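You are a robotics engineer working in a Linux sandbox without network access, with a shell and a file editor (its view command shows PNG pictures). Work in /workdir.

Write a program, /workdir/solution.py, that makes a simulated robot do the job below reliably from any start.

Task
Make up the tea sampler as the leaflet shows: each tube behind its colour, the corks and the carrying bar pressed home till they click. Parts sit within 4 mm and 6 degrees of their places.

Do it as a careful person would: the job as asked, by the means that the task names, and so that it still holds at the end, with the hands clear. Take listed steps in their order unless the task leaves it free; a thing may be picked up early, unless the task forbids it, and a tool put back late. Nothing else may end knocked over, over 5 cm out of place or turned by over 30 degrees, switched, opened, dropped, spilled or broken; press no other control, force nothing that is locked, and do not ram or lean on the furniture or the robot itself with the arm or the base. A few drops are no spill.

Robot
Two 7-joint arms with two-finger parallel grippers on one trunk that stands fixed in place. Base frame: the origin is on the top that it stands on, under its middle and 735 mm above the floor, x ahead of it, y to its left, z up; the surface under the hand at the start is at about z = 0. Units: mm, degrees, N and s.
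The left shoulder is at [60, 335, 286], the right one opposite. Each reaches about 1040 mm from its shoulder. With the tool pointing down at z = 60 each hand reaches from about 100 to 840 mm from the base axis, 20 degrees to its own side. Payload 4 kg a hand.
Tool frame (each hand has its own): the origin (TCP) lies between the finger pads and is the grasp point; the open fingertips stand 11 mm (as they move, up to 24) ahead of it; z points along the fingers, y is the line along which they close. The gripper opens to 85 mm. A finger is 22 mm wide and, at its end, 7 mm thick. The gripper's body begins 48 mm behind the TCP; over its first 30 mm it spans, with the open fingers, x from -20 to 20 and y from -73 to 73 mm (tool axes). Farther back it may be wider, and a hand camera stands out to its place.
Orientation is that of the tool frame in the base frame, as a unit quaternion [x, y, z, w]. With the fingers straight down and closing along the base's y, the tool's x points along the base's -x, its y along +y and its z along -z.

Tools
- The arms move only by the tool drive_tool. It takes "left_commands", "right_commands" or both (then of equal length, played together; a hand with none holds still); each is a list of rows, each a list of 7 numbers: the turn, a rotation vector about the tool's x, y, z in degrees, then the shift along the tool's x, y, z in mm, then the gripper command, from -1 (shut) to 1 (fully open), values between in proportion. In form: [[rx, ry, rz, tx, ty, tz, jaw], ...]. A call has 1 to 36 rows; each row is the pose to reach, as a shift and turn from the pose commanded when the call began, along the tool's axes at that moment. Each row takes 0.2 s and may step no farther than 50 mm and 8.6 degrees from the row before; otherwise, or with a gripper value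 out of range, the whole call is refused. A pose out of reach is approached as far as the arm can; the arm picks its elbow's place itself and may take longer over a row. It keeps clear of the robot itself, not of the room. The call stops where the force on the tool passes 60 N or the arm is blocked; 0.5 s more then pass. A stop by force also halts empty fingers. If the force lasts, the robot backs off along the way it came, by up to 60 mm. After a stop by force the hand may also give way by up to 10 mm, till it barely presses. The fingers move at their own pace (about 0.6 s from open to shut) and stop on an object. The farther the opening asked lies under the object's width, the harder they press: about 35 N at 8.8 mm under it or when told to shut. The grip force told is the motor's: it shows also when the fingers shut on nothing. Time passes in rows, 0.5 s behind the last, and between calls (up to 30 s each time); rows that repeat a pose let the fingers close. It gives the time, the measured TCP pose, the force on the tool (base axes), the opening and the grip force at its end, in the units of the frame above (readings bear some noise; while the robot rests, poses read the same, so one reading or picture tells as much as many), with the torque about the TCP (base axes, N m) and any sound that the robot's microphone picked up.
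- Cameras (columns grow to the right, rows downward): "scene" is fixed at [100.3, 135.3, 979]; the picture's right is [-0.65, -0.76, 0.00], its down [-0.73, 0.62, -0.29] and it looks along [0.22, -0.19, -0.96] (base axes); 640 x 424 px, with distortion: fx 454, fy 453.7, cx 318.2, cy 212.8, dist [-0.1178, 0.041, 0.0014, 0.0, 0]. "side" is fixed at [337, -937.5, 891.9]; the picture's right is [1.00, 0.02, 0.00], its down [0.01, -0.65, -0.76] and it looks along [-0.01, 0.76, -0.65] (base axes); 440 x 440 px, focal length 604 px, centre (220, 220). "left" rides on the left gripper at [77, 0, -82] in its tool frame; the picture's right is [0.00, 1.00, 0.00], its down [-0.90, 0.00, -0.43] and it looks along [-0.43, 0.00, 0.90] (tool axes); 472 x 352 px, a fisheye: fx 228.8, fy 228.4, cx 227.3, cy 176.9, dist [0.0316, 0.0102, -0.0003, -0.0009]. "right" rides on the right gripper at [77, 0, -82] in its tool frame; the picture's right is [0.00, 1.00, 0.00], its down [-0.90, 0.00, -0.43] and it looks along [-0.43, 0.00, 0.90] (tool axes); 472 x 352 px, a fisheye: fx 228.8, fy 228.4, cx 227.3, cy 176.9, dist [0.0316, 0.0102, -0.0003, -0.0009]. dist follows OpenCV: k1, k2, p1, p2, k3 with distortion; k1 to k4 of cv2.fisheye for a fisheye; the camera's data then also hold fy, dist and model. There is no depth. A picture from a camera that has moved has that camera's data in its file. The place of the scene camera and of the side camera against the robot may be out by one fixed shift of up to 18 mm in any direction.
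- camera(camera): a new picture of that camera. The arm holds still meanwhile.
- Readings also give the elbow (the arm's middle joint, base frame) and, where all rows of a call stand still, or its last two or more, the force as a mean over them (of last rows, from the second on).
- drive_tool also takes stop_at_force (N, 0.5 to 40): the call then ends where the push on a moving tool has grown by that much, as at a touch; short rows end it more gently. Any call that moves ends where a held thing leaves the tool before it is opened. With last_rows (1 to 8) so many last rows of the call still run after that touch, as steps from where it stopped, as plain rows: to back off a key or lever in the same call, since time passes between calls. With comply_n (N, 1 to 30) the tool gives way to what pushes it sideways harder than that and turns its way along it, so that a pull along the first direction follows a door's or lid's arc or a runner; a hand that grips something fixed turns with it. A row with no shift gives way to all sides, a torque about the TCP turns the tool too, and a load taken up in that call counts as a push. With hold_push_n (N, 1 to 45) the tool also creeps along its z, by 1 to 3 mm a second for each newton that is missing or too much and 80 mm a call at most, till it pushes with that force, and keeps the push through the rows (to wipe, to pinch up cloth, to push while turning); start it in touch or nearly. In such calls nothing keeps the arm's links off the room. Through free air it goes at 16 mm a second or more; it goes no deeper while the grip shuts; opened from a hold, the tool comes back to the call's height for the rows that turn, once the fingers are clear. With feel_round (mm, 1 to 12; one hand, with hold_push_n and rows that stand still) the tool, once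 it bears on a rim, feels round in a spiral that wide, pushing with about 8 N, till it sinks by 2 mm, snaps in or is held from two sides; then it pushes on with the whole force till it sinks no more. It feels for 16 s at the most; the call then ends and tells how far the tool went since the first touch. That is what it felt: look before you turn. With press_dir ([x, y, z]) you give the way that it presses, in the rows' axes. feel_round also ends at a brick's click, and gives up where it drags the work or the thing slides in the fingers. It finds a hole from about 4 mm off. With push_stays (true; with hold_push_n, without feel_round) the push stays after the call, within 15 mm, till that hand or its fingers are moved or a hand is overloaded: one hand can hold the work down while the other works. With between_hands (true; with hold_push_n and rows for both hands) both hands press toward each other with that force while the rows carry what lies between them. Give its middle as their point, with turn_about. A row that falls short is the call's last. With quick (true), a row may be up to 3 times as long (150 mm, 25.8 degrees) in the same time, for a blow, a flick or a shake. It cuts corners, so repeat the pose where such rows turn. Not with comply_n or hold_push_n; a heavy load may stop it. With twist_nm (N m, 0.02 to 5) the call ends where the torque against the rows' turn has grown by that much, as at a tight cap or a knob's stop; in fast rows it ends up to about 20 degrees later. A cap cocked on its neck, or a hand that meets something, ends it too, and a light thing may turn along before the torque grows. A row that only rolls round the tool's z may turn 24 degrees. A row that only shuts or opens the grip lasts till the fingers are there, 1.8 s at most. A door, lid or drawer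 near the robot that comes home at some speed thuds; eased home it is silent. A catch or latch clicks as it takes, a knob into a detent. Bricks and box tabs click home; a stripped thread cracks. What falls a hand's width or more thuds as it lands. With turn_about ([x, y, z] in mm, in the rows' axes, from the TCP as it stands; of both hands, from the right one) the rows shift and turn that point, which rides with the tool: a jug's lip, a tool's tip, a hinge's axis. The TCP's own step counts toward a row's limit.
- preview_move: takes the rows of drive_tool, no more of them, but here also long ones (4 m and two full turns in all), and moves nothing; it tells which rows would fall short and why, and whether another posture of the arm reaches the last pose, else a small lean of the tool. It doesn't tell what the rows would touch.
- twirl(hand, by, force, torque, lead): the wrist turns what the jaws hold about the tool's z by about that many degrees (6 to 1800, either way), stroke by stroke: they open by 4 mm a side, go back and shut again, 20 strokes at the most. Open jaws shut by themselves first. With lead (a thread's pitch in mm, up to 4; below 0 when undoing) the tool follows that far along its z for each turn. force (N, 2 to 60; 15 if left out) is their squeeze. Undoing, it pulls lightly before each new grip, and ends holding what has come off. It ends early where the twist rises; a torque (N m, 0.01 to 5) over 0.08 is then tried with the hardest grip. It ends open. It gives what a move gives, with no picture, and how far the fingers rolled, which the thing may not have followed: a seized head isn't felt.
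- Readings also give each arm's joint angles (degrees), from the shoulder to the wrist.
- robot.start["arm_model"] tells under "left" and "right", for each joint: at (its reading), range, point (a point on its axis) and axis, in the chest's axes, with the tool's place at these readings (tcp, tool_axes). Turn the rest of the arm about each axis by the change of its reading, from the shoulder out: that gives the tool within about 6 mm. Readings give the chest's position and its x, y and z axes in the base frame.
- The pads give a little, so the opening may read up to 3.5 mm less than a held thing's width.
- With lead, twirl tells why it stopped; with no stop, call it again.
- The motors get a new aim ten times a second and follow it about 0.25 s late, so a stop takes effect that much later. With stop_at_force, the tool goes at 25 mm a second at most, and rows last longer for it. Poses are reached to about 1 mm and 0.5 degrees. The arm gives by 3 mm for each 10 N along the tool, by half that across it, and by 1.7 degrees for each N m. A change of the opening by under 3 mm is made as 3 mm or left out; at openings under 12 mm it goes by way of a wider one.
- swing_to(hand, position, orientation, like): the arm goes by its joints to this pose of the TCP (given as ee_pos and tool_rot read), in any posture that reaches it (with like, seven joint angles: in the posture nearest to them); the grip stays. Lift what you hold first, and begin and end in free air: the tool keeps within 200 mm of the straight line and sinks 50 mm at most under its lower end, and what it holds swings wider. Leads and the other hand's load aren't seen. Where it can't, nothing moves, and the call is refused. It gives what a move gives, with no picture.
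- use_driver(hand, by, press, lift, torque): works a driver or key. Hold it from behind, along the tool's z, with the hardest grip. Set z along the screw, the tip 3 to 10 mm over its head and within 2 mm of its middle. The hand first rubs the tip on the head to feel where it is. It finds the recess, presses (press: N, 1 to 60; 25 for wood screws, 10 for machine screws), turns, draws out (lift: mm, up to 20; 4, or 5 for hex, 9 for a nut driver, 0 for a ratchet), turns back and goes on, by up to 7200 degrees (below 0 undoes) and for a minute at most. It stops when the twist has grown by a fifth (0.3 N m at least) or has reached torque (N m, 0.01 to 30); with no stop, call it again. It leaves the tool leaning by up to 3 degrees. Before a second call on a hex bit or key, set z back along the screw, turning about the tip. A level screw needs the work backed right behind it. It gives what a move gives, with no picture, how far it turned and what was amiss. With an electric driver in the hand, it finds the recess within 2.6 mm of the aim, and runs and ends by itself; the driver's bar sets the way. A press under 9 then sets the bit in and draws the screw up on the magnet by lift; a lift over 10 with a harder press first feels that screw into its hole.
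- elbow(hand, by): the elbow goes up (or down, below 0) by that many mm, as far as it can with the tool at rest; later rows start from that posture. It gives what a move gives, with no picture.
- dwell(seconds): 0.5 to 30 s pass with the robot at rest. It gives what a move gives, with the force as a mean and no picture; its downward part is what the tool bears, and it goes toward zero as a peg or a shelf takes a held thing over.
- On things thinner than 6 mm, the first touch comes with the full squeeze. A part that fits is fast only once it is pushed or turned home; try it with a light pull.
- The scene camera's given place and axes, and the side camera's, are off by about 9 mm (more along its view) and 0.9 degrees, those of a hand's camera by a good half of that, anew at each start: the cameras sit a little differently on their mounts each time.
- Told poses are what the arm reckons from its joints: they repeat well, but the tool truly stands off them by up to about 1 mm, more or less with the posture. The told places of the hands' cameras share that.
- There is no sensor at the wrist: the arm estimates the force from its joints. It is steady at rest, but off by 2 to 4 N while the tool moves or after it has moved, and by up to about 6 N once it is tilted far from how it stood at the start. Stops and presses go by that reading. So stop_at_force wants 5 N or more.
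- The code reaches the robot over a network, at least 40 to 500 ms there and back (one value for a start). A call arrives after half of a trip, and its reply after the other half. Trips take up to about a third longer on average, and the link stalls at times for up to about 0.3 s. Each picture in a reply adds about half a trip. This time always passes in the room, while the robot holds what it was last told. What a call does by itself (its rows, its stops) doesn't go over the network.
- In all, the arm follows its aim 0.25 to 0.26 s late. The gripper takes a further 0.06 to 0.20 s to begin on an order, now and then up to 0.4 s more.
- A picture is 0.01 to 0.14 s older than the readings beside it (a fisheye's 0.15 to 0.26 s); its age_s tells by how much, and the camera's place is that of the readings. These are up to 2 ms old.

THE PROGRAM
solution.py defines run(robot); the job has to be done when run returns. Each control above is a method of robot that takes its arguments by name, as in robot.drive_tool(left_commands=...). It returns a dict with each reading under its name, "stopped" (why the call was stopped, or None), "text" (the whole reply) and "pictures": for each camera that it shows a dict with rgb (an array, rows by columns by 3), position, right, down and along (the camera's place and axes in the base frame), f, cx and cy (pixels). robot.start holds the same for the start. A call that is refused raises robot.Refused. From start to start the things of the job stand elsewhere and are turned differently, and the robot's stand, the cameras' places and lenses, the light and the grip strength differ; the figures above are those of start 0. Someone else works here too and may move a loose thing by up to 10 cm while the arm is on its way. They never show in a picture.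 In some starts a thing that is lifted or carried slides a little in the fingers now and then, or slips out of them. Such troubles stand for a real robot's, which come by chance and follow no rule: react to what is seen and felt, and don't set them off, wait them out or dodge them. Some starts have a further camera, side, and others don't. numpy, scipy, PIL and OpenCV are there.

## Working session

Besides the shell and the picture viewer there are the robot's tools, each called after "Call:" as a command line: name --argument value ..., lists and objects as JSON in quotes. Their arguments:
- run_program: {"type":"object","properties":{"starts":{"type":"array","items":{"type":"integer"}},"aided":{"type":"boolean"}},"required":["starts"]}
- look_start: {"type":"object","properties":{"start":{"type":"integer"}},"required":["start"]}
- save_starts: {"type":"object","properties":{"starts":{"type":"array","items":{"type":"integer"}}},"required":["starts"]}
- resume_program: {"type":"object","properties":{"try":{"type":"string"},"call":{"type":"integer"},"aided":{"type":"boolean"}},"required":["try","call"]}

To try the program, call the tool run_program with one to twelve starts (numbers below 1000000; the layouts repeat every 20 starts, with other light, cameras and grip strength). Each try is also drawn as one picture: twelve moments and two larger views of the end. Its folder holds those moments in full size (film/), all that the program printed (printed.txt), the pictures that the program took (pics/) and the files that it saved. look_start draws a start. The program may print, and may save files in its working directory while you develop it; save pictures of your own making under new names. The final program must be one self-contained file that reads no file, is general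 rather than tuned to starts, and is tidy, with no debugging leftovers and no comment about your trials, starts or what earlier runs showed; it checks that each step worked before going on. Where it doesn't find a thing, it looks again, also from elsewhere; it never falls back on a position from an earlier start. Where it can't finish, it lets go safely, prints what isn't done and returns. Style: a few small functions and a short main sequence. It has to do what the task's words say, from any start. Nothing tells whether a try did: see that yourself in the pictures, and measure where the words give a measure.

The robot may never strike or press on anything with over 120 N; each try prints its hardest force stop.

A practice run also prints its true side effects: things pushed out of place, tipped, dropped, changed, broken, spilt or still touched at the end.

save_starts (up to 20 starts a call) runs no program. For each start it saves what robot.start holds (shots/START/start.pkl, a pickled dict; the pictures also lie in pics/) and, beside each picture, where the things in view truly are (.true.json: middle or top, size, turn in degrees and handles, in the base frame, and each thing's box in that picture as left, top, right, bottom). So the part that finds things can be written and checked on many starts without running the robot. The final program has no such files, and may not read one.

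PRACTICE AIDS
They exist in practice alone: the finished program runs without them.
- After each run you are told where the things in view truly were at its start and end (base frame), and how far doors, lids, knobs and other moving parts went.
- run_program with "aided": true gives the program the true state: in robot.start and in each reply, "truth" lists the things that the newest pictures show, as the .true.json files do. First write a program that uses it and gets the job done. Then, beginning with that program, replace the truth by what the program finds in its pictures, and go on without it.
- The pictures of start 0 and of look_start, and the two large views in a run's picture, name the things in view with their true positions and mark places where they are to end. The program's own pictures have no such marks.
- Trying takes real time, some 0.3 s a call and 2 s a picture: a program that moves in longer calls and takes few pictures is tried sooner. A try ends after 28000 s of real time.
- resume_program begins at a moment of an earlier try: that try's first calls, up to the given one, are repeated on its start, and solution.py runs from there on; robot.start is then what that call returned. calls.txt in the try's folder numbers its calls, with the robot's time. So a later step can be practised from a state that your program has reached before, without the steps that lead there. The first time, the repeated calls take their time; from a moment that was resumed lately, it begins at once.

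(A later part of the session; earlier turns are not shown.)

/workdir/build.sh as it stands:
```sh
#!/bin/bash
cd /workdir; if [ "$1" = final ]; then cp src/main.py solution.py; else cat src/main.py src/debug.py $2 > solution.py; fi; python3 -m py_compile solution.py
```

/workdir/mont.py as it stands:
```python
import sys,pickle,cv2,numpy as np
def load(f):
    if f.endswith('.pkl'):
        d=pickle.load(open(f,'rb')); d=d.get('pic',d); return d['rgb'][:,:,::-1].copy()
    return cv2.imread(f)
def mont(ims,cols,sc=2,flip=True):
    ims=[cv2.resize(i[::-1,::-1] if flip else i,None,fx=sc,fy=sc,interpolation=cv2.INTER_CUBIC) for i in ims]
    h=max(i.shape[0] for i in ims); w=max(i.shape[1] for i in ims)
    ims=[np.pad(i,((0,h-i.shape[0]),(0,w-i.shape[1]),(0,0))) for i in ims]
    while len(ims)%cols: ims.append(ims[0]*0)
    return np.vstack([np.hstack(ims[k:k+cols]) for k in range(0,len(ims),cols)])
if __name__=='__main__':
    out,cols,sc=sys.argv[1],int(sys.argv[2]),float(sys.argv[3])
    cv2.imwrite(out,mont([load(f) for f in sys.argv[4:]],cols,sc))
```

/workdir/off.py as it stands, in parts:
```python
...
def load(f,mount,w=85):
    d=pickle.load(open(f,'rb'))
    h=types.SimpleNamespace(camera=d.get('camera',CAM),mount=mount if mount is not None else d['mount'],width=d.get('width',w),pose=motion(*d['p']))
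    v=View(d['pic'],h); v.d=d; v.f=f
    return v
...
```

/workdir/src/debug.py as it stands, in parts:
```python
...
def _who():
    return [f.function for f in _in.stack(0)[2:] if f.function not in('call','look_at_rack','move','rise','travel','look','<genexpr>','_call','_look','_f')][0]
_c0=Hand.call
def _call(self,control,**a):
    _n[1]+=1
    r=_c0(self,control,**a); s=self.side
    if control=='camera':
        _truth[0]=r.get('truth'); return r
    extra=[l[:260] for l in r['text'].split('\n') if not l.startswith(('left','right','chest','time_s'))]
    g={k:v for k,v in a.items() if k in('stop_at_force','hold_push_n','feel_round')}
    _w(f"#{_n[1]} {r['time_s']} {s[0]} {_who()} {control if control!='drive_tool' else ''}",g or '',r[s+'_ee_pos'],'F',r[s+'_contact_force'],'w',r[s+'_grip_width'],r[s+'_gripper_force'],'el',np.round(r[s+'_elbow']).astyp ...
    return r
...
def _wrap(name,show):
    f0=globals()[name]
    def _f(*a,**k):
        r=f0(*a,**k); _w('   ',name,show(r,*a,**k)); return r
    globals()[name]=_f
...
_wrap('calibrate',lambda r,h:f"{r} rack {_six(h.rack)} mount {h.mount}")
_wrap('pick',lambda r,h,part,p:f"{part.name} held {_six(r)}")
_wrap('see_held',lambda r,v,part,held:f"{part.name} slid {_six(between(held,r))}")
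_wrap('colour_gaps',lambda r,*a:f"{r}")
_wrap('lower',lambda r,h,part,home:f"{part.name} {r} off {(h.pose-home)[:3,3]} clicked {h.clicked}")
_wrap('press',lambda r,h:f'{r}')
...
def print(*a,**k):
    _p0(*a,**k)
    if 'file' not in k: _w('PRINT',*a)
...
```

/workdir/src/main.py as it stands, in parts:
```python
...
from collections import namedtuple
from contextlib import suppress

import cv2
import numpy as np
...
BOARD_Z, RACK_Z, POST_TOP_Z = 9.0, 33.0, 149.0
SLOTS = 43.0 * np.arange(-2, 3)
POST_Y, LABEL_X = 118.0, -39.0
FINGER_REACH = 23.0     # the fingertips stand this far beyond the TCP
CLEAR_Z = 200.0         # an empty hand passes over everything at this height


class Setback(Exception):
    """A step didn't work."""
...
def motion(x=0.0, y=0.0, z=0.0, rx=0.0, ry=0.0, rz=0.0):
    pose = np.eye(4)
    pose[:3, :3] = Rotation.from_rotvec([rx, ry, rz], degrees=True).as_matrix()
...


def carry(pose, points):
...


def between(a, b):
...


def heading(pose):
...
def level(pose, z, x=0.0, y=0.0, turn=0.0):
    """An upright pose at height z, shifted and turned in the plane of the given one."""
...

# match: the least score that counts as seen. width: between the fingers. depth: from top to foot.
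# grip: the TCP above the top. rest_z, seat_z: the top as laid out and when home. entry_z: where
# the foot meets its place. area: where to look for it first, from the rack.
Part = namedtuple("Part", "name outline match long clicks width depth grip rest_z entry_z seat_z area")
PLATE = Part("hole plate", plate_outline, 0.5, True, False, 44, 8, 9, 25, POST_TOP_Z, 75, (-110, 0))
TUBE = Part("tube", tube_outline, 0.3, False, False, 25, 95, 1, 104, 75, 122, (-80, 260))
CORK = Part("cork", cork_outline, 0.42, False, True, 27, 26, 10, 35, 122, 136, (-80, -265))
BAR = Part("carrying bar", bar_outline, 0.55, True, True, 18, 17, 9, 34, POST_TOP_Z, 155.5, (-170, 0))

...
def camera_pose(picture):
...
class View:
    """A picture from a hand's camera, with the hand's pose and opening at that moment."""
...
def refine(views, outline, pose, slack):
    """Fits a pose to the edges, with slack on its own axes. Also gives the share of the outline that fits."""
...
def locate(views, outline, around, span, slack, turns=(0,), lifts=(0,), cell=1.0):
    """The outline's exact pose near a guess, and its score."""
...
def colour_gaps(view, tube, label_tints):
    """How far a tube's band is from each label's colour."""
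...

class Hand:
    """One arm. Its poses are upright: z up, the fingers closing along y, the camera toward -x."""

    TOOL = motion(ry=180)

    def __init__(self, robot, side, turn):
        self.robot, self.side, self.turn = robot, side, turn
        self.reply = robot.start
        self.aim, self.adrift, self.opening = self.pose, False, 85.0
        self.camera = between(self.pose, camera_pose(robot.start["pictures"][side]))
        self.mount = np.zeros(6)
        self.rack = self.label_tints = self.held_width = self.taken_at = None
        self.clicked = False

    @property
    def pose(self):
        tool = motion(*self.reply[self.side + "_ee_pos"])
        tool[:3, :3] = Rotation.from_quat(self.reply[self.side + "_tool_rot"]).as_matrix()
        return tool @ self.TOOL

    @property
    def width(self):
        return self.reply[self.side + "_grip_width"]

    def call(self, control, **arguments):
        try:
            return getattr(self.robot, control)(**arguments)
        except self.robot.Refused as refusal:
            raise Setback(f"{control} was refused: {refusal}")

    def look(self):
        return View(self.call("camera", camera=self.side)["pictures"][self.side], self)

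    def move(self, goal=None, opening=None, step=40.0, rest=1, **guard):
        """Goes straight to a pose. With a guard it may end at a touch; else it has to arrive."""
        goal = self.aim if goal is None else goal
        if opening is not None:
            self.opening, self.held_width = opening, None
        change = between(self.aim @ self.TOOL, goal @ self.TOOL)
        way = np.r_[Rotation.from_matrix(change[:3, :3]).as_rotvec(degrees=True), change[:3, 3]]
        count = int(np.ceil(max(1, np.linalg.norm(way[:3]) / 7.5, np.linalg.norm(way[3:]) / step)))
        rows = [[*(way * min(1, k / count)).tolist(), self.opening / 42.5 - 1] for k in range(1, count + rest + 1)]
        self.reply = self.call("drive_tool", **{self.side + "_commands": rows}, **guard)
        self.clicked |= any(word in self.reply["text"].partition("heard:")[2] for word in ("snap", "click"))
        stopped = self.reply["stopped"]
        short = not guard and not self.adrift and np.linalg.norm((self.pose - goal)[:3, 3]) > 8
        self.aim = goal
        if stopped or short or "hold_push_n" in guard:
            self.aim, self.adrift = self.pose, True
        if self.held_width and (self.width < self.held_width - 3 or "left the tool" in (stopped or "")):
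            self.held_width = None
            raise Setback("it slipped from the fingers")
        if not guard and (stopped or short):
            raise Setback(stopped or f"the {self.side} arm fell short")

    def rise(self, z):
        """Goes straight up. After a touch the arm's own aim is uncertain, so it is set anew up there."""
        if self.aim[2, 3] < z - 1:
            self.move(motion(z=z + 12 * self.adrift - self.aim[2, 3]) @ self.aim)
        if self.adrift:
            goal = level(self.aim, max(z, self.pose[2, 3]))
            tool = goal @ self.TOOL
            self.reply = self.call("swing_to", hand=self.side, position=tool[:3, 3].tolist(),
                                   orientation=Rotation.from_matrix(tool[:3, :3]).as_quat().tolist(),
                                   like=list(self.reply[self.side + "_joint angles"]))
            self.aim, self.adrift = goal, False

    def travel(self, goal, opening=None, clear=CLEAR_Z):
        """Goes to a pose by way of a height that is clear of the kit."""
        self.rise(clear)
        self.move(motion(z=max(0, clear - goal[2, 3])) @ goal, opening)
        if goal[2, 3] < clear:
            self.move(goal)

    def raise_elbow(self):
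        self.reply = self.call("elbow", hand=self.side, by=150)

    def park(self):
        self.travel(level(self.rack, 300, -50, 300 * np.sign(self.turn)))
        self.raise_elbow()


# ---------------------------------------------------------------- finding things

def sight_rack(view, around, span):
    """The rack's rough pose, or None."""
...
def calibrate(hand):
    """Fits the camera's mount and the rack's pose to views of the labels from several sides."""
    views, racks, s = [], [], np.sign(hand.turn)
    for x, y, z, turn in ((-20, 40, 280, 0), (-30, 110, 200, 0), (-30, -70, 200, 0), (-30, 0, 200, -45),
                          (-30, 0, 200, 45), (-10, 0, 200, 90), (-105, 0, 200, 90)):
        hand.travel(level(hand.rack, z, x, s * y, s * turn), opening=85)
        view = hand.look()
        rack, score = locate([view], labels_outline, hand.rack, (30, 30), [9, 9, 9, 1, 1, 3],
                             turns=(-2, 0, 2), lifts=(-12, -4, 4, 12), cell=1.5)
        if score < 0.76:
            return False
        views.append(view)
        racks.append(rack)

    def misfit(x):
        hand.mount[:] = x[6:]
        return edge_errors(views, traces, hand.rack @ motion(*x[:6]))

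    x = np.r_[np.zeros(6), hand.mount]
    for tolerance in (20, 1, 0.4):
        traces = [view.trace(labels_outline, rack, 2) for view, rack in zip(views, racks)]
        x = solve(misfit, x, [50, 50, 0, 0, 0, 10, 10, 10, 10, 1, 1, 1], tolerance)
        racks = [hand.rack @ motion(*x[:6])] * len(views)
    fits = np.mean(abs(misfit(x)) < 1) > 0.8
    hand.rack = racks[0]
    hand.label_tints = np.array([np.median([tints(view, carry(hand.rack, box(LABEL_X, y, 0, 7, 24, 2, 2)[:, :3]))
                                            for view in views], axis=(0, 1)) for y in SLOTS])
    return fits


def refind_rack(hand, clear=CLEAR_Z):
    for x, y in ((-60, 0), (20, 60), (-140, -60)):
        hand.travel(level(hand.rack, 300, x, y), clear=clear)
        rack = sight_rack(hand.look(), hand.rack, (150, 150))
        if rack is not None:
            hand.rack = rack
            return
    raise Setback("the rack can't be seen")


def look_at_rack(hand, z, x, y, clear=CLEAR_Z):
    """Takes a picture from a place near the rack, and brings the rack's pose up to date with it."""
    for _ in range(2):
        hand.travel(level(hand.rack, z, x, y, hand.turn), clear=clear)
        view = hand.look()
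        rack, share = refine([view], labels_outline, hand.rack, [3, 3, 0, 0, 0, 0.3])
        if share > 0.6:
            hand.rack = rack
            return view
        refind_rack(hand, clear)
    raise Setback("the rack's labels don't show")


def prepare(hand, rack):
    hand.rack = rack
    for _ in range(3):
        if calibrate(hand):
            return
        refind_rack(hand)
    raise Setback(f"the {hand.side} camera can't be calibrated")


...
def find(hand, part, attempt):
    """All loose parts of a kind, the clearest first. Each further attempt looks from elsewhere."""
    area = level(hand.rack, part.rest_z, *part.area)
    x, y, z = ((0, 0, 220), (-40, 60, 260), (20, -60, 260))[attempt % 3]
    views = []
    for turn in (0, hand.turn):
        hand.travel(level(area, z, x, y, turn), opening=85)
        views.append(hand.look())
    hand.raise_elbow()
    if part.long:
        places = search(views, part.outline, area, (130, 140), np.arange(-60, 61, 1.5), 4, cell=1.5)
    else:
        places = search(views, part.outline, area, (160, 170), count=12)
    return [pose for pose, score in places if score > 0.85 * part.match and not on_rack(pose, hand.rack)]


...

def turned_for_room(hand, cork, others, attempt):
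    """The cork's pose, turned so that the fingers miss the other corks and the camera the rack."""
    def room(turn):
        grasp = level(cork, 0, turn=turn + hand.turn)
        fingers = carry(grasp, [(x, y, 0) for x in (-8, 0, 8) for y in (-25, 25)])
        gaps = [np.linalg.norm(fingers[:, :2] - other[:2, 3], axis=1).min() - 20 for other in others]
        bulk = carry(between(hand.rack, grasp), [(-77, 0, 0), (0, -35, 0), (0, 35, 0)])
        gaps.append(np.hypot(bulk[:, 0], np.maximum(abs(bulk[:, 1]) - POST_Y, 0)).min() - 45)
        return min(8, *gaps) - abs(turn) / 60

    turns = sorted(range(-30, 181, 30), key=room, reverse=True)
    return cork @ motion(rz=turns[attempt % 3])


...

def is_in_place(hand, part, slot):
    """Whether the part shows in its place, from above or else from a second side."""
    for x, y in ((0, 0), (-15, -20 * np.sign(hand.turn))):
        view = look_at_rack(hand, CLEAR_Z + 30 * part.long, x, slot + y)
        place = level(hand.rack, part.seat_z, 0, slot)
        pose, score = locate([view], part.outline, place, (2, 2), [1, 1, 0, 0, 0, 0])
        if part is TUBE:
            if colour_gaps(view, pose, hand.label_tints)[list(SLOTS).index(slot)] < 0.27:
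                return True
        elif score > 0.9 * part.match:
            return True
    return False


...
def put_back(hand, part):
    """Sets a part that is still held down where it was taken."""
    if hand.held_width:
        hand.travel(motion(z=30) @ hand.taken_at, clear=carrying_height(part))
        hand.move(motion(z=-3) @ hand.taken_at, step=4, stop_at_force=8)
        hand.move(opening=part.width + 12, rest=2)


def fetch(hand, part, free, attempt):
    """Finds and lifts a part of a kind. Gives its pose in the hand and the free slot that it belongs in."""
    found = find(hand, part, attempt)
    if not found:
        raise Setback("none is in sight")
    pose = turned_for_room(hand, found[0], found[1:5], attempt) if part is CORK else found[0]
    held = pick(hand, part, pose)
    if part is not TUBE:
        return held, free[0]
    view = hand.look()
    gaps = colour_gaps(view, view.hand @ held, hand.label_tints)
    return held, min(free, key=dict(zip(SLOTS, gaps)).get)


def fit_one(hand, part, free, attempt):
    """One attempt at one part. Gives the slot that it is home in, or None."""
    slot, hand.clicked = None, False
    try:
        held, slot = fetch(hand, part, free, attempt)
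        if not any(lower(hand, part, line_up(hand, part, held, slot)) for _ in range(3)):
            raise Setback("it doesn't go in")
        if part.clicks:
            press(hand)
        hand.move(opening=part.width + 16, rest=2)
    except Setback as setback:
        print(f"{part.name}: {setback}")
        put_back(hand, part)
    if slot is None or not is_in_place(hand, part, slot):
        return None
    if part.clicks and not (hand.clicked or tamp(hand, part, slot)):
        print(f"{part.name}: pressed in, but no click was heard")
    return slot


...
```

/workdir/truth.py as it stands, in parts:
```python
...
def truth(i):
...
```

View /workdir/runs/010_start8/film.png

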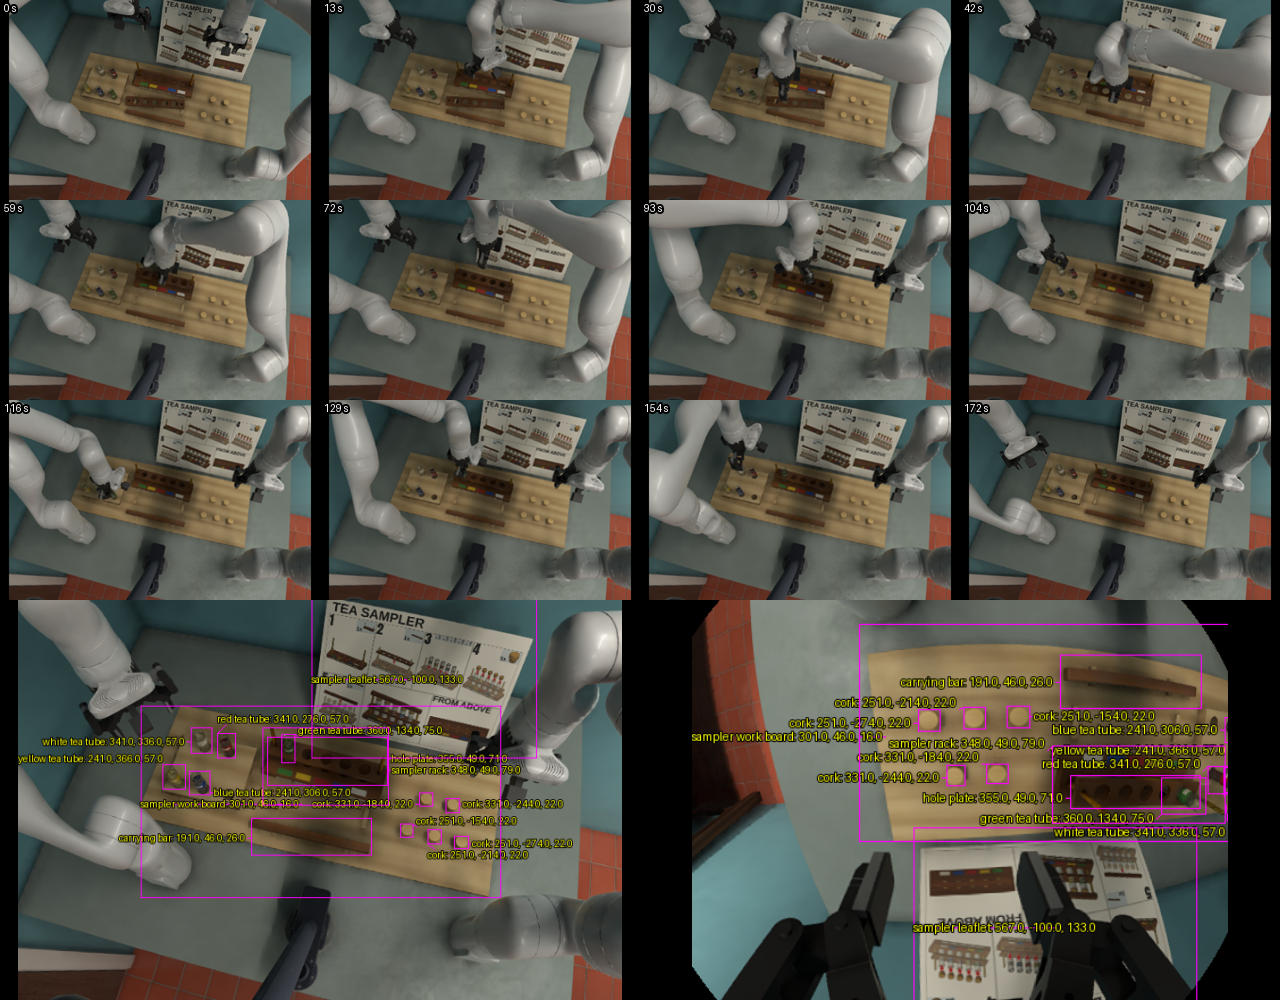

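```bash
cd /workdir && python3 - <<'E'
import pickle,numpy as np
s=pickle.load(open('runs/010_start8/start.pkl','rb'))
m=s['arm_model']; print(m.keys())
for side in ('left','right'):
    a=m[side]; print(side,type(a), a.keys() if isinstance(a,dict) else '')
    for k,v in a.items():
        if isinstance(v,list) and isinstance(v[0],dict):
            for j in v: print('  ',j)
        else: print(k,v)
from truth import truth
for i in range(20):
    b=[t for t in truth(i) if 'board' in t['name']][0]['centre']; print(i,b[:2],end='; ')
E
sed -n '96,102p' runs/010_start8/calls.txt; ls runs/010_start8 | grep -v pkl
```

```text
dict_keys(['left', 'right'])
left <class 'dict'> dict_keys(['at', 'range', 'point', 'axis', 'slides', 'tcp', 'tool_axes'])
at [0.89, 13.48, -26.88, 90.46, 6.19, 77.58, 151.6]
range [[-175.0, 175.0], [-126.0, 126.0], [-175.0, 175.0], [2.0, 145.0], [-175.0, 175.0], [-117.0, 117.0], [-175.0, 175.0]]
point [[60.0, 330.0, -128.3], [60.1, 335.4, 0.0], [109.2, 341.0, 204.6], [155.3, 334.6, 409.9], [331.4, 231.9, 365.6], [422.2, 182.5, 342.7], [422.0, 182.3, 175.3]]
axis [[0.0, 0.0, -1.0], [0.0155, 0.9999, 0.0], [0.233, -0.0036, 0.9725], [0.4535, 0.885, -0.1054], [0.8584, -0.4655, -0.2157], [0.4767, 0.8791, -0.0001], [-0.0006, 0.0002, -1.0]]
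slides [False, False, False, False, False, False, False]
tcp [421.9, 182.4, 33.2]
tool_axes [[-1.0, 0.0012, 0.0006], [0.0012, 1.0, 0.0002], [-0.0006, 0.0002, -1.0]]
right <class 'dict'> dict_keys(['at', 'range', 'point', 'axis', 'slides', 'tcp', 'tool_axes'])
at [0.16, 20.73, -35.83, 92.25, 12.77, 71.04, 141.85]
range [[-175.0, 175.0], [-126.0, 126.0], [-175.0, 175.0], [2.0, 145.0], [-175.0, 175.0], [-117.0, 117.0], [-175.0, 175.0]]
point [[60.0, -330.0, -128.3], [60.0, -335.4, 0.0], [134.5, -341.5, 196.8], [205.5, -336.2, 394.9], [356.6, -208.7, 328.8], [435.1, -146.3, 294.5], [435.4, -146.3, 127.1]]
axis [[0.0, 0.0, 1.0], [-0.0028, 1.0, 0.0], [-0.3539, -0.001, -0.9353], [-0.5498, 0.8092, 0.2072], [-0.7421, -0.5871, 0.3235], [-0.621, 0.7838, -0.002], [-0.0024, 0.0007, 1.0]]
slides [False, False, False, False, False, False, False]
tcp [435.8, -146.4, -15.0]
tool_axes [[-1.0, -0.0042, -0.0024], [-0.0042, 1.0, -0.0007], [0.0024, -0.0007, -1.0]]
0 [351.0, -4.0]; 1 [351.0, 46.0]; 2 [351.0, -4.0]; 3 [351.0, -4.0]; 4 [351.0, -4.0]; 5 [351.0, 46.0]; 6 [351.0, -54.0]; 7 [351.0, -4.0]; 8 [301.0, 46.0]; 9 [301.0, 46.0]; 10 [351.0, -104.0]; 11 [301.0, -4.0]; 12 [351.0, -4.0]; 13 [351.0, -4.0]; 14 [351.0, -54.0]; 15 [351.0, -4.0]; 16 [351.0, -104.0]; 17 [351.0, -54.0]; 18 [351.0, -4.0]; 19 [351.0, -54.0]; 96 142.8 s camera
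97 143.9 s drive_tool
98 145.4 s drive_tool
99 146.8 s drive_tool
100 147.8 s swing_to
101 151.2 s drive_tool
102 151.3 s camera
calls.txt
film
film.png
log.txt
pics
printed.txt
solution.py
```

```bash
cd /workdir && python3 - <<'E'
s=open('src/main.py').read()
s=s.replace('''CLEAR_Z = 200.0         # an empty hand passes over everything at this height
''','''CLEAR_Z = 200.0         # an empty hand passes over everything at this height
LEAST_REACH = 250.0     # the elbow can't fold the wrist nearer to the shoulder
''')
a=s.index("class Hand:"); b=s.index("# ---------------------------------------------------------------- finding things")
s=s[:a]+'''class Hand:
    """One arm. In its poses the wrist lies toward z, the camera toward -x, and the fingers close along y."""

    TOOL = motion(ry=180)

    def __init__(self, robot, side, turn):
        self.robot, self.side, self.turn = robot, side, turn
        self.reply = robot.start
        self.aim, self.adrift, self.opening, self.posture = self.pose, False, 85.0, self.joints
        self.camera = between(self.pose, camera_pose(robot.start["pictures"][side]))
        self.mount = np.zeros(6)
        arm = robot.start["arm_model"][side]
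        self.shoulder = np.add(robot.start["chest position"], arm["point"][1])
        self.wrist = [0, 0, np.linalg.norm(np.subtract(arm["tcp"], arm["point"][5]))]
        self.rack = self.label_tints = self.held_width = self.taken_at = None
        self.clicked = False

    @property
    def pose(self):
        tool = motion(*self.reply[self.side + "_ee_pos"])
        tool[:3, :3] = Rotation.from_quat(self.reply[self.side + "_tool_rot"]).as_matrix()
        return tool @ self.TOOL

    @property
    def joints(self):
        return list(self.reply[self.side + "_joint angles"])

    @property
    def width(self):
        return self.reply[self.side + "_grip_width"]

    def reach(self, pose):
        return np.linalg.norm(carry(pose, self.wrist) - self.shoulder)

    def call(self, control, **arguments):
        try:
            return getattr(self.robot, control)(**arguments)
        except self.robot.Refused as refusal:
            raise Setback(f"{control} was refused: {refusal}")

    def look(self):
        return View(self.call("camera", camera=self.side)["pictures"][self.side], self)

    def move(self, goal=None, opening=None, step=40.0, rest=1, **guard):
        """Goes straight to a pose. With a guard it may end at a touch; else it has to arrive."""
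        goal = self.aim if goal is None else goal
        if opening is not None:
            self.opening, self.held_width = opening, None
        change = between(self.aim @ self.TOOL, goal @ self.TOOL)
        way = np.r_[Rotation.from_matrix(change[:3, :3]).as_rotvec(degrees=True), change[:3, 3]]
        count = int(np.ceil(max(1, np.linalg.norm(way[:3]) / 7.5, np.linalg.norm(way[3:]) / step)))
        rows = [[*(way * min(1, k / count)).tolist(), self.opening / 42.5 - 1] for k in range(1, count + rest + 1)]
        self.reply = self.call("drive_tool", **{self.side + "_commands": rows}, **guard)
        self.clicked |= any(word in self.reply["text"].partition("heard:")[2] for word in ("snap", "click"))
        stopped = self.reply["stopped"]
        short = not self.adrift and np.linalg.norm((self.pose - goal)[:3, 3]) > 6
        self.adrift |= bool(stopped or short or "hold_push_n" in guard)
        self.aim = self.pose if self.adrift else goal
        if self.held_width and (self.width < self.held_width - 3 or "left the tool" in (stopped or "")):
            self.held_width = None
            raise Setback("it slipped from the fingers")
        if not guard and (stopped or short):
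            raise Setback(stopped or f"the {self.side} arm fell short")

    def push(self, force, **more):
        """Presses straight down, however the hand is tilted."""
        down = -(self.aim @ self.TOOL)[2, :3]
        self.move(rest=5, hold_push_n=force, press_dir=down.tolist(), **more)

    def rise(self, z):
        """Goes straight up. After a touch the arm's aim is uncertain, so up there it is set anew."""
        if self.aim[2, 3] < z - 1:
            self.move(motion(z=z - self.aim[2, 3]) @ self.aim)
        if self.adrift:
            self.aim[2, 3] = max(z, self.aim[2, 3])
            tool = self.aim @ self.TOOL
            self.reply = self.call("swing_to", hand=self.side, position=tool[:3, 3].tolist(),
                                   orientation=Rotation.from_matrix(tool[:3, :3]).as_quat().tolist(),
                                   like=self.posture if self.held_width is None else self.joints)
            self.adrift = False

    def travel(self, goal, opening=None, clear=CLEAR_Z):
        """Goes to a pose by way of a height that is clear of the kit."""
        self.rise(clear)
        self.move(motion(z=max(0, clear - goal[2, 3])) @ goal, opening)
        if goal[2, 3] < clear - 1:
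            self.move(goal)

    def park(self):
        self.travel(level(self.rack, 300, 0, 300 * np.sign(self.turn)))


'''+s[b:]
s=s.replace('''    hand.rack = racks[0]
    hand.label_tints''','''    hand.rack, hand.posture = racks[0], hand.joints
    hand.label_tints''')
s=s.replace("(-30, 0, 200, 45), (-10, 0, 200, 90), (-105, 0, 200, 90)):","(-30, 0, 200, 45), (-110, 0, 200, 90), (0, 0, 200, 90)):")
a=s.index("def refind_rack("); b=s.index("def prepare(")
s=s[:a]+'''def refind_rack(hand, clear=CLEAR_Z):
    for x, y in ((-130, 0), (20, 60), (-60, -60)):
        goal = hand.aim.copy()
        goal[:3, 3] = level(hand.rack, 320, x, y)[:3, 3]
        hand.travel(goal, clear=clear)
        rack = sight_rack(hand.look(), hand.rack, (150, 150))
        if rack is not None:
            hand.rack = rack
            return
    raise Setback("the rack can't be seen")


def look_at_rack(hand, spot, clear=CLEAR_Z):
    """Takes a picture from a pose in the rack's frame, and brings the rack's pose up to date with it."""
    for _ in range(2):
        hand.travel(level(hand.rack, 0) @ spot, clear=clear)
        view = hand.look()
        rack, share = refine([view], labels_outline, hand.rack, [3, 3, 0, 0, 0, 0.3])
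        if share > 0.6:
            hand.rack = rack
            return view
        refind_rack(hand, clear)
    raise Setback("the rack's labels don't show")


'''+s[b:]
s=s.replace('''    x, y, z = ((0, 0, 220), (-40, 60, 260), (20, -60, 260))[attempt % 3]''','''    x, y, z = ((70, 0, 240), (60, -60, 320), (90, 50, 320))[attempt % 3]''').replace("    hand.raise_elbow()\n","")
a=s.index("def turned_for_room("); b=s.index("def is_in_place(")
s=s[:a]+'''def room_for_hand(hand, grasp, others):
    """How far the fingers stay from other corks, and the camera and the gripper from the rack."""
    fingers = carry(grasp, [(x, y, -15) for x in (-8, 0, 8) for y in (-25, 25)])
    gaps = [np.linalg.norm(fingers[:, :2] - other[:2, 3], axis=1).min() - 20 for other in others]
    bulk = carry(between(hand.rack, grasp), [(-77, 0, 82), (0, -35, 60), (0, 35, 60), (0, 0, 110)])
    return min(*gaps, 6, np.hypot(bulk[:, 0], np.maximum(abs(bulk[:, 1]) - POST_Y, 0)).min() - 45)


def choose_grip(hand, part, pose, others, attempt):
    """The hand's turn and tilt on a part: as upright as the arm's reach and the neighbours allow."""
    def cost(grip):
        turn, tilt = grip
        grasp = grasp_of(part, pose, motion(rz=turn) @ motion(ry=tilt))
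        crowding = -4 * room_for_hand(hand, grasp, others) if part is CORK else 0
        return abs(tilt) + abs(turn - hand.turn) / 6 + 5 * max(0, LEAST_REACH - hand.reach(grasp)) + crowding

    if part is CORK:
        grips = product(range(-120, 31, 30), range(0, 26, 5))
    else:
        grips = product((hand.turn,) if part.long else (90, 75, 60), (0,) if part.long else range(-20, 21, 5))
    grips = sorted(grips, key=cost)
    turns = list(dict.fromkeys(turn for turn, _ in grips))
    turn, tilt = next(grip for grip in grips if grip[0] == turns[attempt % 3 if part is CORK else 0])
    return motion(rz=turn) @ motion(ry=tilt)


def grasp_of(part, pose, grip):
    return level(pose, max(pose[2, 3] + part.grip, BOARD_Z + FINGER_REACH)) @ grip


def inspect(hand, part, pose, grip):
    """Looks at a part from just above it. Gives its exact pose and the picture."""
    views = []
    if part.long:
        hand.travel(level(pose, CLEAR_Z, 0, 30) @ grip, opening=85)
        views.append(hand.look())
    back = -0.25 * carry(grip, hand.wrist)
    hand.travel(motion(z=40) @ grasp_of(part, pose @ motion(*back[:2]), grip), part.opening)
    views.append(hand.look())
    lifts, turns = ((0, -4, -8), (-2, -1, 0, 1, 2)) if part.long else ((0,), (0,))
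    slack = [5, 5, 3, 1, 0.2, 2] if part.long else [5, 5, 0, 0, 0, 0]
    pose, score = locate(views[-1:], part.outline, pose, (10, 10), slack, turns, lifts)
    if score < part.match:
        raise Setback("it isn't where it was seen")
    return refine(views, part.outline, pose, slack)[0], views[-1]


def pick(hand, part, pose, grip):
    """Grips and lifts a part. Gives its pose in the hand, with the fingers closing along its x."""
    grasp = grasp_of(part, pose, grip)
    hand.move(motion(z=26) @ grasp)
    hand.move(grasp, step=5, stop_at_force=8)
    if hand.pose[2, 3] > grasp[2, 3] + 4:
        raise Setback("the fingers didn't get down to it")
    hand.move(opening=0)
    if not -4.5 < hand.width - part.width < 3:
        hand.move(opening=part.opening)
        raise Setback("the fingers missed it")
    held = between(hand.pose, level(pose, pose[2, 3], turn=heading(grip) - hand.turn if part is CORK else 0))
    held[1, 3] = 0
    hand.held_width, hand.taken_at = hand.width, grasp
    hand.move(motion(z=30) @ hand.aim, step=15)
    return held


def carrying_height(part):
    return max(CLEAR_Z, POST_TOP_Z + 18 + part.depth + part.grip)


def see_held(view, part, held):
    """The part's pose in the hand, as it may have slid."""
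    along = 3 if part is PLATE else 0
    pose, _ = locate([view], part.outline, view.hand @ held, (2 * part.long, 2 * along),
                     [1, along, 3, 2 * part.long, 0, part.long], lifts=range(2, -13, -2))
    return between(view.hand, pose)


def line_up(hand, part, held, slot):
    """Sees the part and the rack in one picture. Gives the part's pose in the hand."""
    z = max(CLEAR_Z - part.grip, part.entry_z + 20 + part.depth)
    spot = motion(-130 if part is PLATE else 0, slot, z) @ np.linalg.inv(held)
    return see_held(look_at_rack(hand, spot, carrying_height(part)), part, held)


def lower(hand, part, held, slot):
    """Lowers the held part into its place, feeling for the hole if it lands beside it."""
    def gap(held):
        return (hand.pose @ held)[2, 3] - part.seat_z

    home = level(hand.rack, part.seat_z, 0, slot) @ np.linalg.inv(held)
    entry = part.entry_z + part.depth - part.seat_z
    hand.move(motion(z=max(entry + 10, hand.aim[2, 3] - home[2, 3])) @ home)
    hand.move(motion(z=entry + 10) @ home)
    hand.move(motion(z=-8) @ home, step=4, stop_at_force=8)
    if gap(held) > 3:
        held = see_held(hand.look(), part, held)
    if gap(held) > entry - 3:
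        hand.push(10, feel_round=4)
    return gap(held) < 3.5


def press(hand):
    """Pushes harder and harder till it clicks."""
    for force in (12, 18, 24, 30, 38):
        if not hand.clicked:
            hand.push(force)
    return hand.clicked


'''+s[b:]
s=s.replace("view = look_at_rack(hand, CLEAR_Z + 30 * part.long, x, slot + y)","view = look_at_rack(hand, motion(x, slot + y, CLEAR_Z + 30 * part.long, rz=hand.turn))")
s=s.replace("hand.move(opening=part.width + 12, rest=2)","hand.move(opening=part.opening, rest=2)").replace("hand.move(opening=part.width + 16, rest=2)","hand.move(opening=part.opening + 3, rest=2)")
a=s.index("    pose = turned_for_room("); b=s.index("def fit_one(")
s=s[:a]+'''    grip = choose_grip(hand, part, found[0], found[1:5], attempt)
    pose, view = inspect(hand, part, found[0], grip)
    slot = SLOTS[np.argmin(colour_gaps(view, pose, hand.label_tints))] if part is TUBE else free[0]
    if slot not in free:
        raise Setback("its colour doesn't match a free place")
    return pick(hand, part, pose, grip), slot


'''+s[b:]
s=s.replace("lower(hand, part, line_up(hand, part, held, slot)) for","lower(hand, part, line_up(hand, part, held, slot), slot) for")
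s=s.replace("from contextlib import suppress\n","from contextlib import suppress\nfrom itertools import product\n")
s=s.replace("clicks width depth grip","clicks width opening depth grip").replace("False, 44, 8,","False, 44, 53, 8,").replace("False, 25, 95,","False, 25, 39, 95,").replace("True, 27, 26,","True, 27, 40, 26,").replace("True, 18, 17,","True, 18, 32, 17,")
s=s.replace("width: between the fingers. depth","width, opening: of the fingers on it and round it. depth")
open('src/main.py','w').write(s)
d=open('src/debug.py').read()
d=d.replace("lambda r,h,part,p:f\"{part.name} held","lambda r,h,part,p,g:f\"{part.name} held")
d=d.replace("_wrap('lower',lambda r,h,part,home:f\"{part.name} {r} off {(h.pose-home)[:3,3]} clicked {h.clicked}\")","_wrap('lower',lambda r,h,part,held,slot:f\"{part.name} {r} off {between(level(h.rack,part.seat_z,0,slot),h.pose@held)[:3,3]} clicked {h.clicked}\")\n_wrap('choose_grip',lambda r,h,part,p,*a:f'turn {heading(r):.0f} tilt {np.degrees(np.arcsin(-r[2,0])):.0f} reach {h.reach(grasp_of(part,p,r)):.0f}')")
d=d.replace("np.round(r[s+'_elbow']).astype(int),","np.round(r[s+'_elbow']).astype(int),'j',' '.join(f'{a:.0f}' for a in r[s+'_joint angles']),")
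d=d.replace("extra=[l[:260] for l in r['text'].split('\\n') if not l.startswith(('left','right','chest','time_s'))]","extra=[l[:260].replace('the force on the tool changed by as much as was asked; the commanded pose now lies on the row\\'s line, as far along as the tool got','touch') for l in r['text'].split('\\n') if not l.startswith(('left_','right_','chest','time_s'))]")
d=d.replace("('call','look_at_rack',","('call','push','look_at_rack',")
open('src/debug.py','w').write(d)
E
./build.sh dev
```

```text
(no output)
```

Call:
run_program --starts '[8]' --aided true

```text
start 8: the program ran to its end; ended at 274 s after 194 calls; force stops 0; side effects: none; picture: runs/011_start8/film.png
truly, at the start (base frame, mm): hole plate middle [261.0, 63.0, 21.0], turned 99.0 degrees; green tea tube middle [241.0, 246.0, 57.0], turned -90.0 degrees; yellow tea tube middle [241.0, 366.0, 57.0], turned -90.0 degrees; red tea tube middle [341.0, 276.0, 57.0], turned -90.0 degrees; blue tea tube middle [241.0, 306.0, 57.0], turned -90.0 degrees; white tea tube middle [341.0, 336.0, 57.0], turned -90.0 degrees; cork middle [251.0, -154.0, 22.0], turned -90.0 degrees; cork middle [251.0, -214.0, 22.0], turned -90.0 degrees; cork middle [251.0, -274.0, 22.0], turned -90.0 degrees; cork middle [331.0, -184.0, 22.0], turned -90.0 degrees; cork middle [331.0, -244.0, 22.0], turned -90.0 degrees; carrying bar middle [191.0, 46.0, 26.0], turned -90.0 degrees; sampler leaflet middle [567.0, -100.0, 133.0], turned -91.0 degrees; sampler rack middle [363.0, 46.0, 79.0], turned -90.0 degrees; sampler work board middle [301.0, 46.0, 16.0], turned -90.0 degrees
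truly, at the end (base frame, mm): hole plate middle [370.0, 45.0, 71.0], turned 90.0 degrees; green tea tube middle [370.0, 132.0, 75.0], turned -80.0 degrees; yellow tea tube middle [241.0, 366.0, 57.0], turned -90.0 degrees; red tea tube middle [370.0, 46.0, 75.0], turned -90.0 degrees; blue tea tube middle [371.0, 3.0, 75.0], turned -97.0 degrees; white tea tube middle [371.0, -41.0, 75.0], turned -90.0 degrees; cork middle [251.0, -154.0, 22.0], turned -90.0 degrees; cork middle [251.0, -214.0, 22.0], turned -90.0 degrees; cork middle [251.0, -274.0, 22.0], turned -90.0 degrees; cork middle [331.0, -184.0, 22.0], turned -90.0 degrees; cork middle [331.0, -244.0, 22.0], turned -90.0 degrees; carrying bar middle [191.0, 46.0, 26.0], turned -90.0 degrees; sampler leaflet middle [567.0, -100.0, 133.0], turned -91.0 degrees; sampler work board middle [301.0, 46.0, 16.0], turned -90.0 degrees; sampler rack middle [363.0, 46.0, 79.0], turned -90.0 degrees
tube: its colour doesn't match a free place
tube: it isn't where it was seen
tube: its colour doesn't match a free place
tube: its colour doesn't match a free place
tube: it isn't where it was seen
tube: its colour doesn't match a free place
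Stopped (no success with the tube). Not done: tube, cork, carrying bar.
```

```bash
cd /workdir && sed -n '/PIC 014/,$p' runs/011_start8/log.txt | grep -v "calibrate  \|_calibrate\|locate labels\|PIC" | sed 's/F \[[^]]*\] //; s/  */ /g' | cut -c1-170 | awk '/search/{print substr($0,1,120);next} /^#/{ if ($4=="find"||$4=="inspect"||/stop_at/||/swing/) print; next} {print}' | head -90; python3 mont.py v/a.png 4 1 $(ls runs/011_start8/*l_inspect.pkl | head -8)
```

```text
 calibrate True rack [370.59 46.13 33. 0. 0. -0.01] mount [-0.75 2.79 1.83 0. 0.05 -0.02]
#55 76.5 l find [360.2, 306.9, 239.4] w 85.1 0.0 el [109 430 692] j -59 16 -76 114 18 63 155 ["left joints allow a turn about the tool's z of: [80.0, -350.0]"]
#57 79.8 l find [360.0, 306.4, 239.2] w 85.1 0.0 el [ 95 374 703] j -43 8 -53 115 8 60 77 ["left joints allow a turn about the tool's z of: [170.0, -260.0]"]
 search (241,246):0.69 (341,276):0.66 (241,306):0.65 (241,366):0.51 (341,337):0.46 (257,269):0.27 (234,282):0.23 (368,13
 choose_grip turn 90 tilt -5 reach 250
#59 81.7 l inspect [239.9, 253.2, 199.5] w 39.6 0.0 el [ -1 290 700] j -40 -9 -60 133 -4 54 73 ["left joints allow a turn about the tool's z of: [110.0, -290.0]"]
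#60 83.3 l inspect [240.1, 253.1, 144.8] w 39.6 0.1 el [109 367 702] j -29 9 -63 139 19 41 41 ["left joints allow a turn about the tool's z of: [220.0, -220.0]"]
 locate tube_outline [241.12 246.58 104. 0. 0. -0.01] score 0.60 d [ 0.49 0.42 0. 0. 0. -0. ] TRUE green tea tube d [0.12 0.58 0. ] yaw -90.0 tilt 0
 colour_gaps [0.47 1. 0.96 0.76 0.07]
#63 86.5 l pick {'stop_at_force': 8} [240.4, 246.9, 104.7] w 39.6 0.0 el [182 363 687] j -12 18 -52 143 34 33 21 ["left joints allow a turn about the tool's z of: [230.0,
 pick tube held [ -0.46 0. -0.76 -3.82 3.82 -89.71]
 look_at_rack rack [370.05 45.91 0.01] share 0.98
 locate tube_outline [369.3 132.01 197.51 0.1 -0.08 0.04] score 0.33 d [ 0. 0. -1.48 0. 0. -0. ] TRUE green tea tube d [-0.7 0.01 -0.49] yaw -80.0 tilt 1
 see_held tube slid [ 0. -0. -1.48 -0. 0. 0. ]
#72 100.2 l lower {'stop_at_force': 8} [369.4, 132.7, 124.4] w 24.4 29.5 el [294 334 636] j 1 34 -50 113 37 54 19 ["left joints allow a turn about the tool's z of: [190.0
 lower tube True off [-0.64 0.4 0.12] clicked False
#75 104.8 l is_in_place swing_to [369.5, 132.1, 199.8] w 41.6 0.1 el [201 306 682] j 12 20 -31 107 16 60 40 
 look_at_rack rack [370.65 46.06 0.03] share 0.98
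 locate tube_outline [369.7 133.44 122. 0. 0. 0.03] score 0.56 d [-0.9 1.38 0. 0. 0. -0. ] TRUE green tea tube d [-0.3 0.44 0. ] yaw -80.0 tilt 0
 colour_gaps [0.31 0.89 0.87 0.78 0.07]
 is_in_place tube 86.0 True
#78 109.1 l find [361.0, 306.1, 240.3] w 85.1 0.1 el [ 93 363 704] j -36 7 -44 115 5 60 170 ["left joints allow a turn about the tool's z of: [80.0, -350.0]"]
#80 112.4 l find [360.6, 305.6, 240.0] w 85.1 0.0 el [ 92 353 705] j -26 6 -33 115 4 60 81 ["left joints allow a turn about the tool's z of: [170.0, -260.0]"]
 search (341,276):0.67 (241,306):0.65 (341,337):0.49 (240,366):0.47 (238,333):0.23 (250,256):0.22 (353,182):0.21 (377,18
 choose_grip turn 90 tilt -0 reach 314
#82 114.0 l inspect [340.0, 275.9, 199.8] w 38.9 0.1 el [106 355 703] j -21 8 -35 122 6 52 73 ["left joints allow a turn about the tool's z of: [190.0, -250.0]"]
#83 115.2 l inspect [340.1, 276.2, 145.1] w 38.9 0.0 el [158 370 693] j -19 15 -35 128 13 40 64 ["left joints allow a turn about the tool's z of: [190.0, -350.0]"]
 locate tube_outline [340.79 276.28 104. 0. 0. 0.03] score 0.56 d [ 0.27 0.24 0. 0. 0. -0. ] TRUE red tea tube d [-0.21 0.28 0. ] yaw -90.0 tilt 0
 colour_gaps [0.77 1.41 0.08 0.77 1.01]
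#86 118.2 l pick {'stop_at_force': 8} [341.0, 276.2, 105.0] w 38.9 0.1 el [202 371 680] j -14 21 -30 131 20 32 58 ["left joints allow a turn about the tool's z of: [190.0
 pick tube held [ 0.08 0. -1. -0. 0. -90.13]
 look_at_rack rack [370.22 46.05 -0. ] share 0.94
 locate tube_outline [370.77 46.08 197.34 0.06 -0.03 0.06] score 0.37 d [ 0.07 0. -1.26 0. 0. -0. ] TRUE red tea tube d [-0.23 0.08 0.34] yaw -90.0 tilt 0
 see_held tube slid [ 0.07 0. -1.26 -0. -0. 0. ]
#95 131.7 l lower {'stop_at_force': 8} [369.9, 46.0, 124.5] w 24.8 29.3 el [284 270 637] j 17 34 -38 106 27 49 22 ["left joints allow a turn about the tool's z of: [190.0
 lower tube True off [-0.25 0.04 0.24] clicked False
#98 135.5 l is_in_place swing_to [369.7, 45.7, 199.7] w 42.1 0.1 el [227 276 668] j 20 25 -32 100 15 59 33 
 look_at_rack rack [370.35 45.82 -0.03] share 0.87
 locate tube_outline [369.46 46.14 122. 0. 0. -0.03] score 0.56 d [-0.88 0.32 0. 0. 0. 0. ] TRUE red tea tube d [-0.54 0.14 0. ] yaw -90.0 tilt 0
 colour_gaps [0.6 1.25 0.09 0.77 0.88]
 is_in_place tube 0.0 True
#101 140.0 l find [360.5, 305.6, 239.7] w 85.1 0.1 el [ 99 398 699] j -53 11 -66 114 12 61 162 ["left joints allow a turn about the tool's z of: [80.0, -350.0]"]
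#103 143.3 l find [360.2, 305.9, 239.7] w 85.1 0.0 el [ 93 366 704] j -39 7 -47 115 6 60 79 ["left joints allow a turn about the tool's z of: [170.0, -260.0]"]
 search (239,306):0.64 (240,366):0.49 (340,336):0.48 (343,269):0.26 (376,185):0.23 (246,252):0.21 (237,333):0.21 (320,36
 choose_grip turn 90 tilt -20 reach 250
#105 145.3 l inspect [239.2, 332.0, 199.7] w 39.6 0.1 el [ 30 323 706] j -29 -3 -54 135 18 57 53 ["left joints allow a turn about the tool's z of: [120.0, -360.0]"]
#106 146.6 l inspect [239.3, 332.6, 144.4] w 39.6 0.0 el [128 356 700] j -15 11 -50 142 33 49 29 ["left joints allow a turn about the tool's z of: [210.0, -210.0]"]
 locate tube_outline [240.73 306.57 104. 0. 0. -0.03] score 0.54 d [1.25 0.69 0. 0. 0. 0. ] TRUE blue tea tube d [-0.27 0.57 0. ] yaw -90.0 tilt 0
 colour_gaps [0.65 0.02 1.31 1.6 0.9 ]
#109 149.7 l pick {'stop_at_force': 8} [240.4, 306.6, 105.2] w 39.6 0.1 el [209 336 679] j 0 21 -43 143 43 45 9 ["left joints allow a turn about the tool's z of: [220.0, 
 pick tube held [ -0.47 0. -1.21 -15.59 15.59 -88.96]
 look_at_rack rack [370.45 46.08 -0.07] share 0.81
 locate tube_outline [370.37 3.07 198.84 -0.01 -0.01 -0.02] score 0.30 d [ 0.17 0. -0.06 -0. -0. -0. ] TRUE blue tea tube d [-0.63 0.07 -0.16] yaw -97.0 tilt 1
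 see_held tube slid [ 0.17 0. -0.06 -0. 0. 0. ]
#118 163.9 l lower {'stop_at_force': 8} [370.1, 3.7, 123.2] w 24.8 28.9 el [341 176 559] j 30 50 -45 84 40 82 7 ["left joints allow a turn about the tool's z of: [190.0, 
 lower tube True off [-0.13 0.59 -0.16] clicked False
#121 168.3 l is_in_place swing_to [370.1, 3.1, 200.4] w 41.6 0.1 el [256 162 618] j 42 38 -22 79 23 84 23 
 look_at_rack rack [370.3 46.12 -0.05] share 0.85
 locate tube_outline [370.1 4. 122. 0. 0. -0.05] score 0.61 d [-0.17 0.88 0. 0. 0. 0. ] TRUE blue tea tube d [-0.9 -0. 0. ] yaw -97.0 tilt 0
 colour_gaps [0.47 0.18 1.13 1.43 0.77]
 is_in_place tube -43.0 True
#124 173.0 l find [359.8, 306.2, 239.8] w 85.1 0.0 el [118 456 683] j -61 20 -82 114 22 64 149 ["left joints allow a turn about the tool's z of: [80.0, -350.0]"]
#126 176.3 l find [360.4, 305.9, 240.0] w 85.1 0.1 el [ 97 381 702] j -46 9 -57 114 9 61 76 ["left joints allow a turn about the tool's z of: [170.0, -260.0]"]
 search (341,336):0.51 (241,366):0.49 (343,268):0.25 (247,305):0.23 (246,253):0.20 (376,181):0.20 (378,206):0.19 (267,16
 choose_grip turn 90 tilt -0 reach 309
#128 177.9 l inspect [340.3, 335.9, 200.2] w 39.6 0.0 el [ 98 387 701] j -50 10 -54 122 10 53 80 ["left joints allow a turn about the tool's z of: [180.0, -260.0]"]
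#129 179.1 l inspect [340.5, 335.8, 145.3] w 39.6 0.1 el [146 417 689] j -42 18 -49 128 20 42 69 ["left joints allow a turn about the tool's z of: [180.0, -270.0]"]
 locate tube_outline [340.79 336.26 104. 0. 0. -0.05] score 0.50 d [0.25 0.11 0. 0. 0. 0. ] TRUE white tea tube d [-0.21 0.26 0. ] yaw -90.0 tilt 0
 colour_gaps [0.04 0.75 0.7 0.92 0.45]
#132 182.2 l pick {'stop_at_force': 8} [340.9, 336.1, 105.0] w 39.6 0.1 el [189 427 674] j -34 23 -42 132 28 34 61 ["left joints allow a turn about the tool's z of: [180.
 pick tube held [ 0.26 0. -0.9 -0. 0.13 -89.88]
 look_at_rack rack [370.63 45.65 0.02] share 0.91
 locate tube_outline [370.25 -39.64 198.29 -0.07 -0.01 0.05] score 0.53 d [ 0.15 0. -0.01 0. -0. -0. ] TRUE white tea tube d [ 0.25 0.36 -0.71] yaw -90.0 tilt 0
 see_held tube slid [ 0.15 0. -0.01 -0. 0. 0. ]
#141 196.8 l lower {'stop_at_force': 8} [370.0, -40.3, 122.7] w 24.8 29.1 el [327 226 594] j 23 44 -46 93 35 58 10 ["left joints allow a turn about the tool's z of: [190.
 lower tube True off [-0.51 0.3 -0.21] clicked False
#144 201.0 l is_in_place swing_to [370.7, -41.1, 200.3] w 42.1 0.0 el [255 219 642] j 31 33 -30 87 17 65 25 
 look_at_rack rack [370.58 45.77 -0.05] share 0.87
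 locate tube_outline [370.48 -40.52 122. 0. 0. -0.05] score 0.52 d [-0.04 -0.29 0. 0. 0. 0. ] TRUE white tea tube d [-0.52 0.48 0. ] yaw -90.0 tilt 0
 colour_gaps [0.06 0.77 0.6 0.45 0.45]
 is_in_place tube -86.0 True
#147 205.6 l find [361.0, 305.3, 240.2] w 85.1 0.1 el [120 458 682] j -60 20 -82 114 23 64 148 ["left joints allow a turn about the tool's z of: [80.0, -350.0]"]
#149 208.9 l find [360.5, 305.0, 240.0] w 85.1 0.1 el [ 97 381 702] j -46 9 -57 114 9 61 75 ["left joints allow a turn about the tool's z of: [170.0, -260.0]"]
 search (241,366):0.47 (344,268):0.26 (248,306):0.26 (335,332):0.23 (378,185):0.22 (352,182):0.21 (268,166):0.19 (250,25
 choose_grip turn 60 tilt 10 reach 254
#151 211.4 l inspect [233.6, 354.1, 199.6] w 38.9 0.1 el [ 9 445 687] j -108 18 -102 132 11 58 118 ["left joints allow a turn about the tool's z of: [160.0, -320.0]"]
#152 212.6 l inspect [234.2, 353.4, 145.0] w 38.9 0.0 el [ 63 467 684] j -84 20 -78 139 16 45 114 ["left joints allow a turn about the tool's z of: [150.0, -320.0]"]
 locate tube_outline [248.1 374.53 104. 0. 0. -0.05] score 0.44 d [7.25 8.66 0. 0. 0. 0. ] TRUE yellow tea tube d [7.1 8.53 0. ] yaw -90.0 tilt 0
 colour_gaps [0.26 0.97 0.62 0.69 0.39]
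PRINT tube: its colour doesn't match a free place
```

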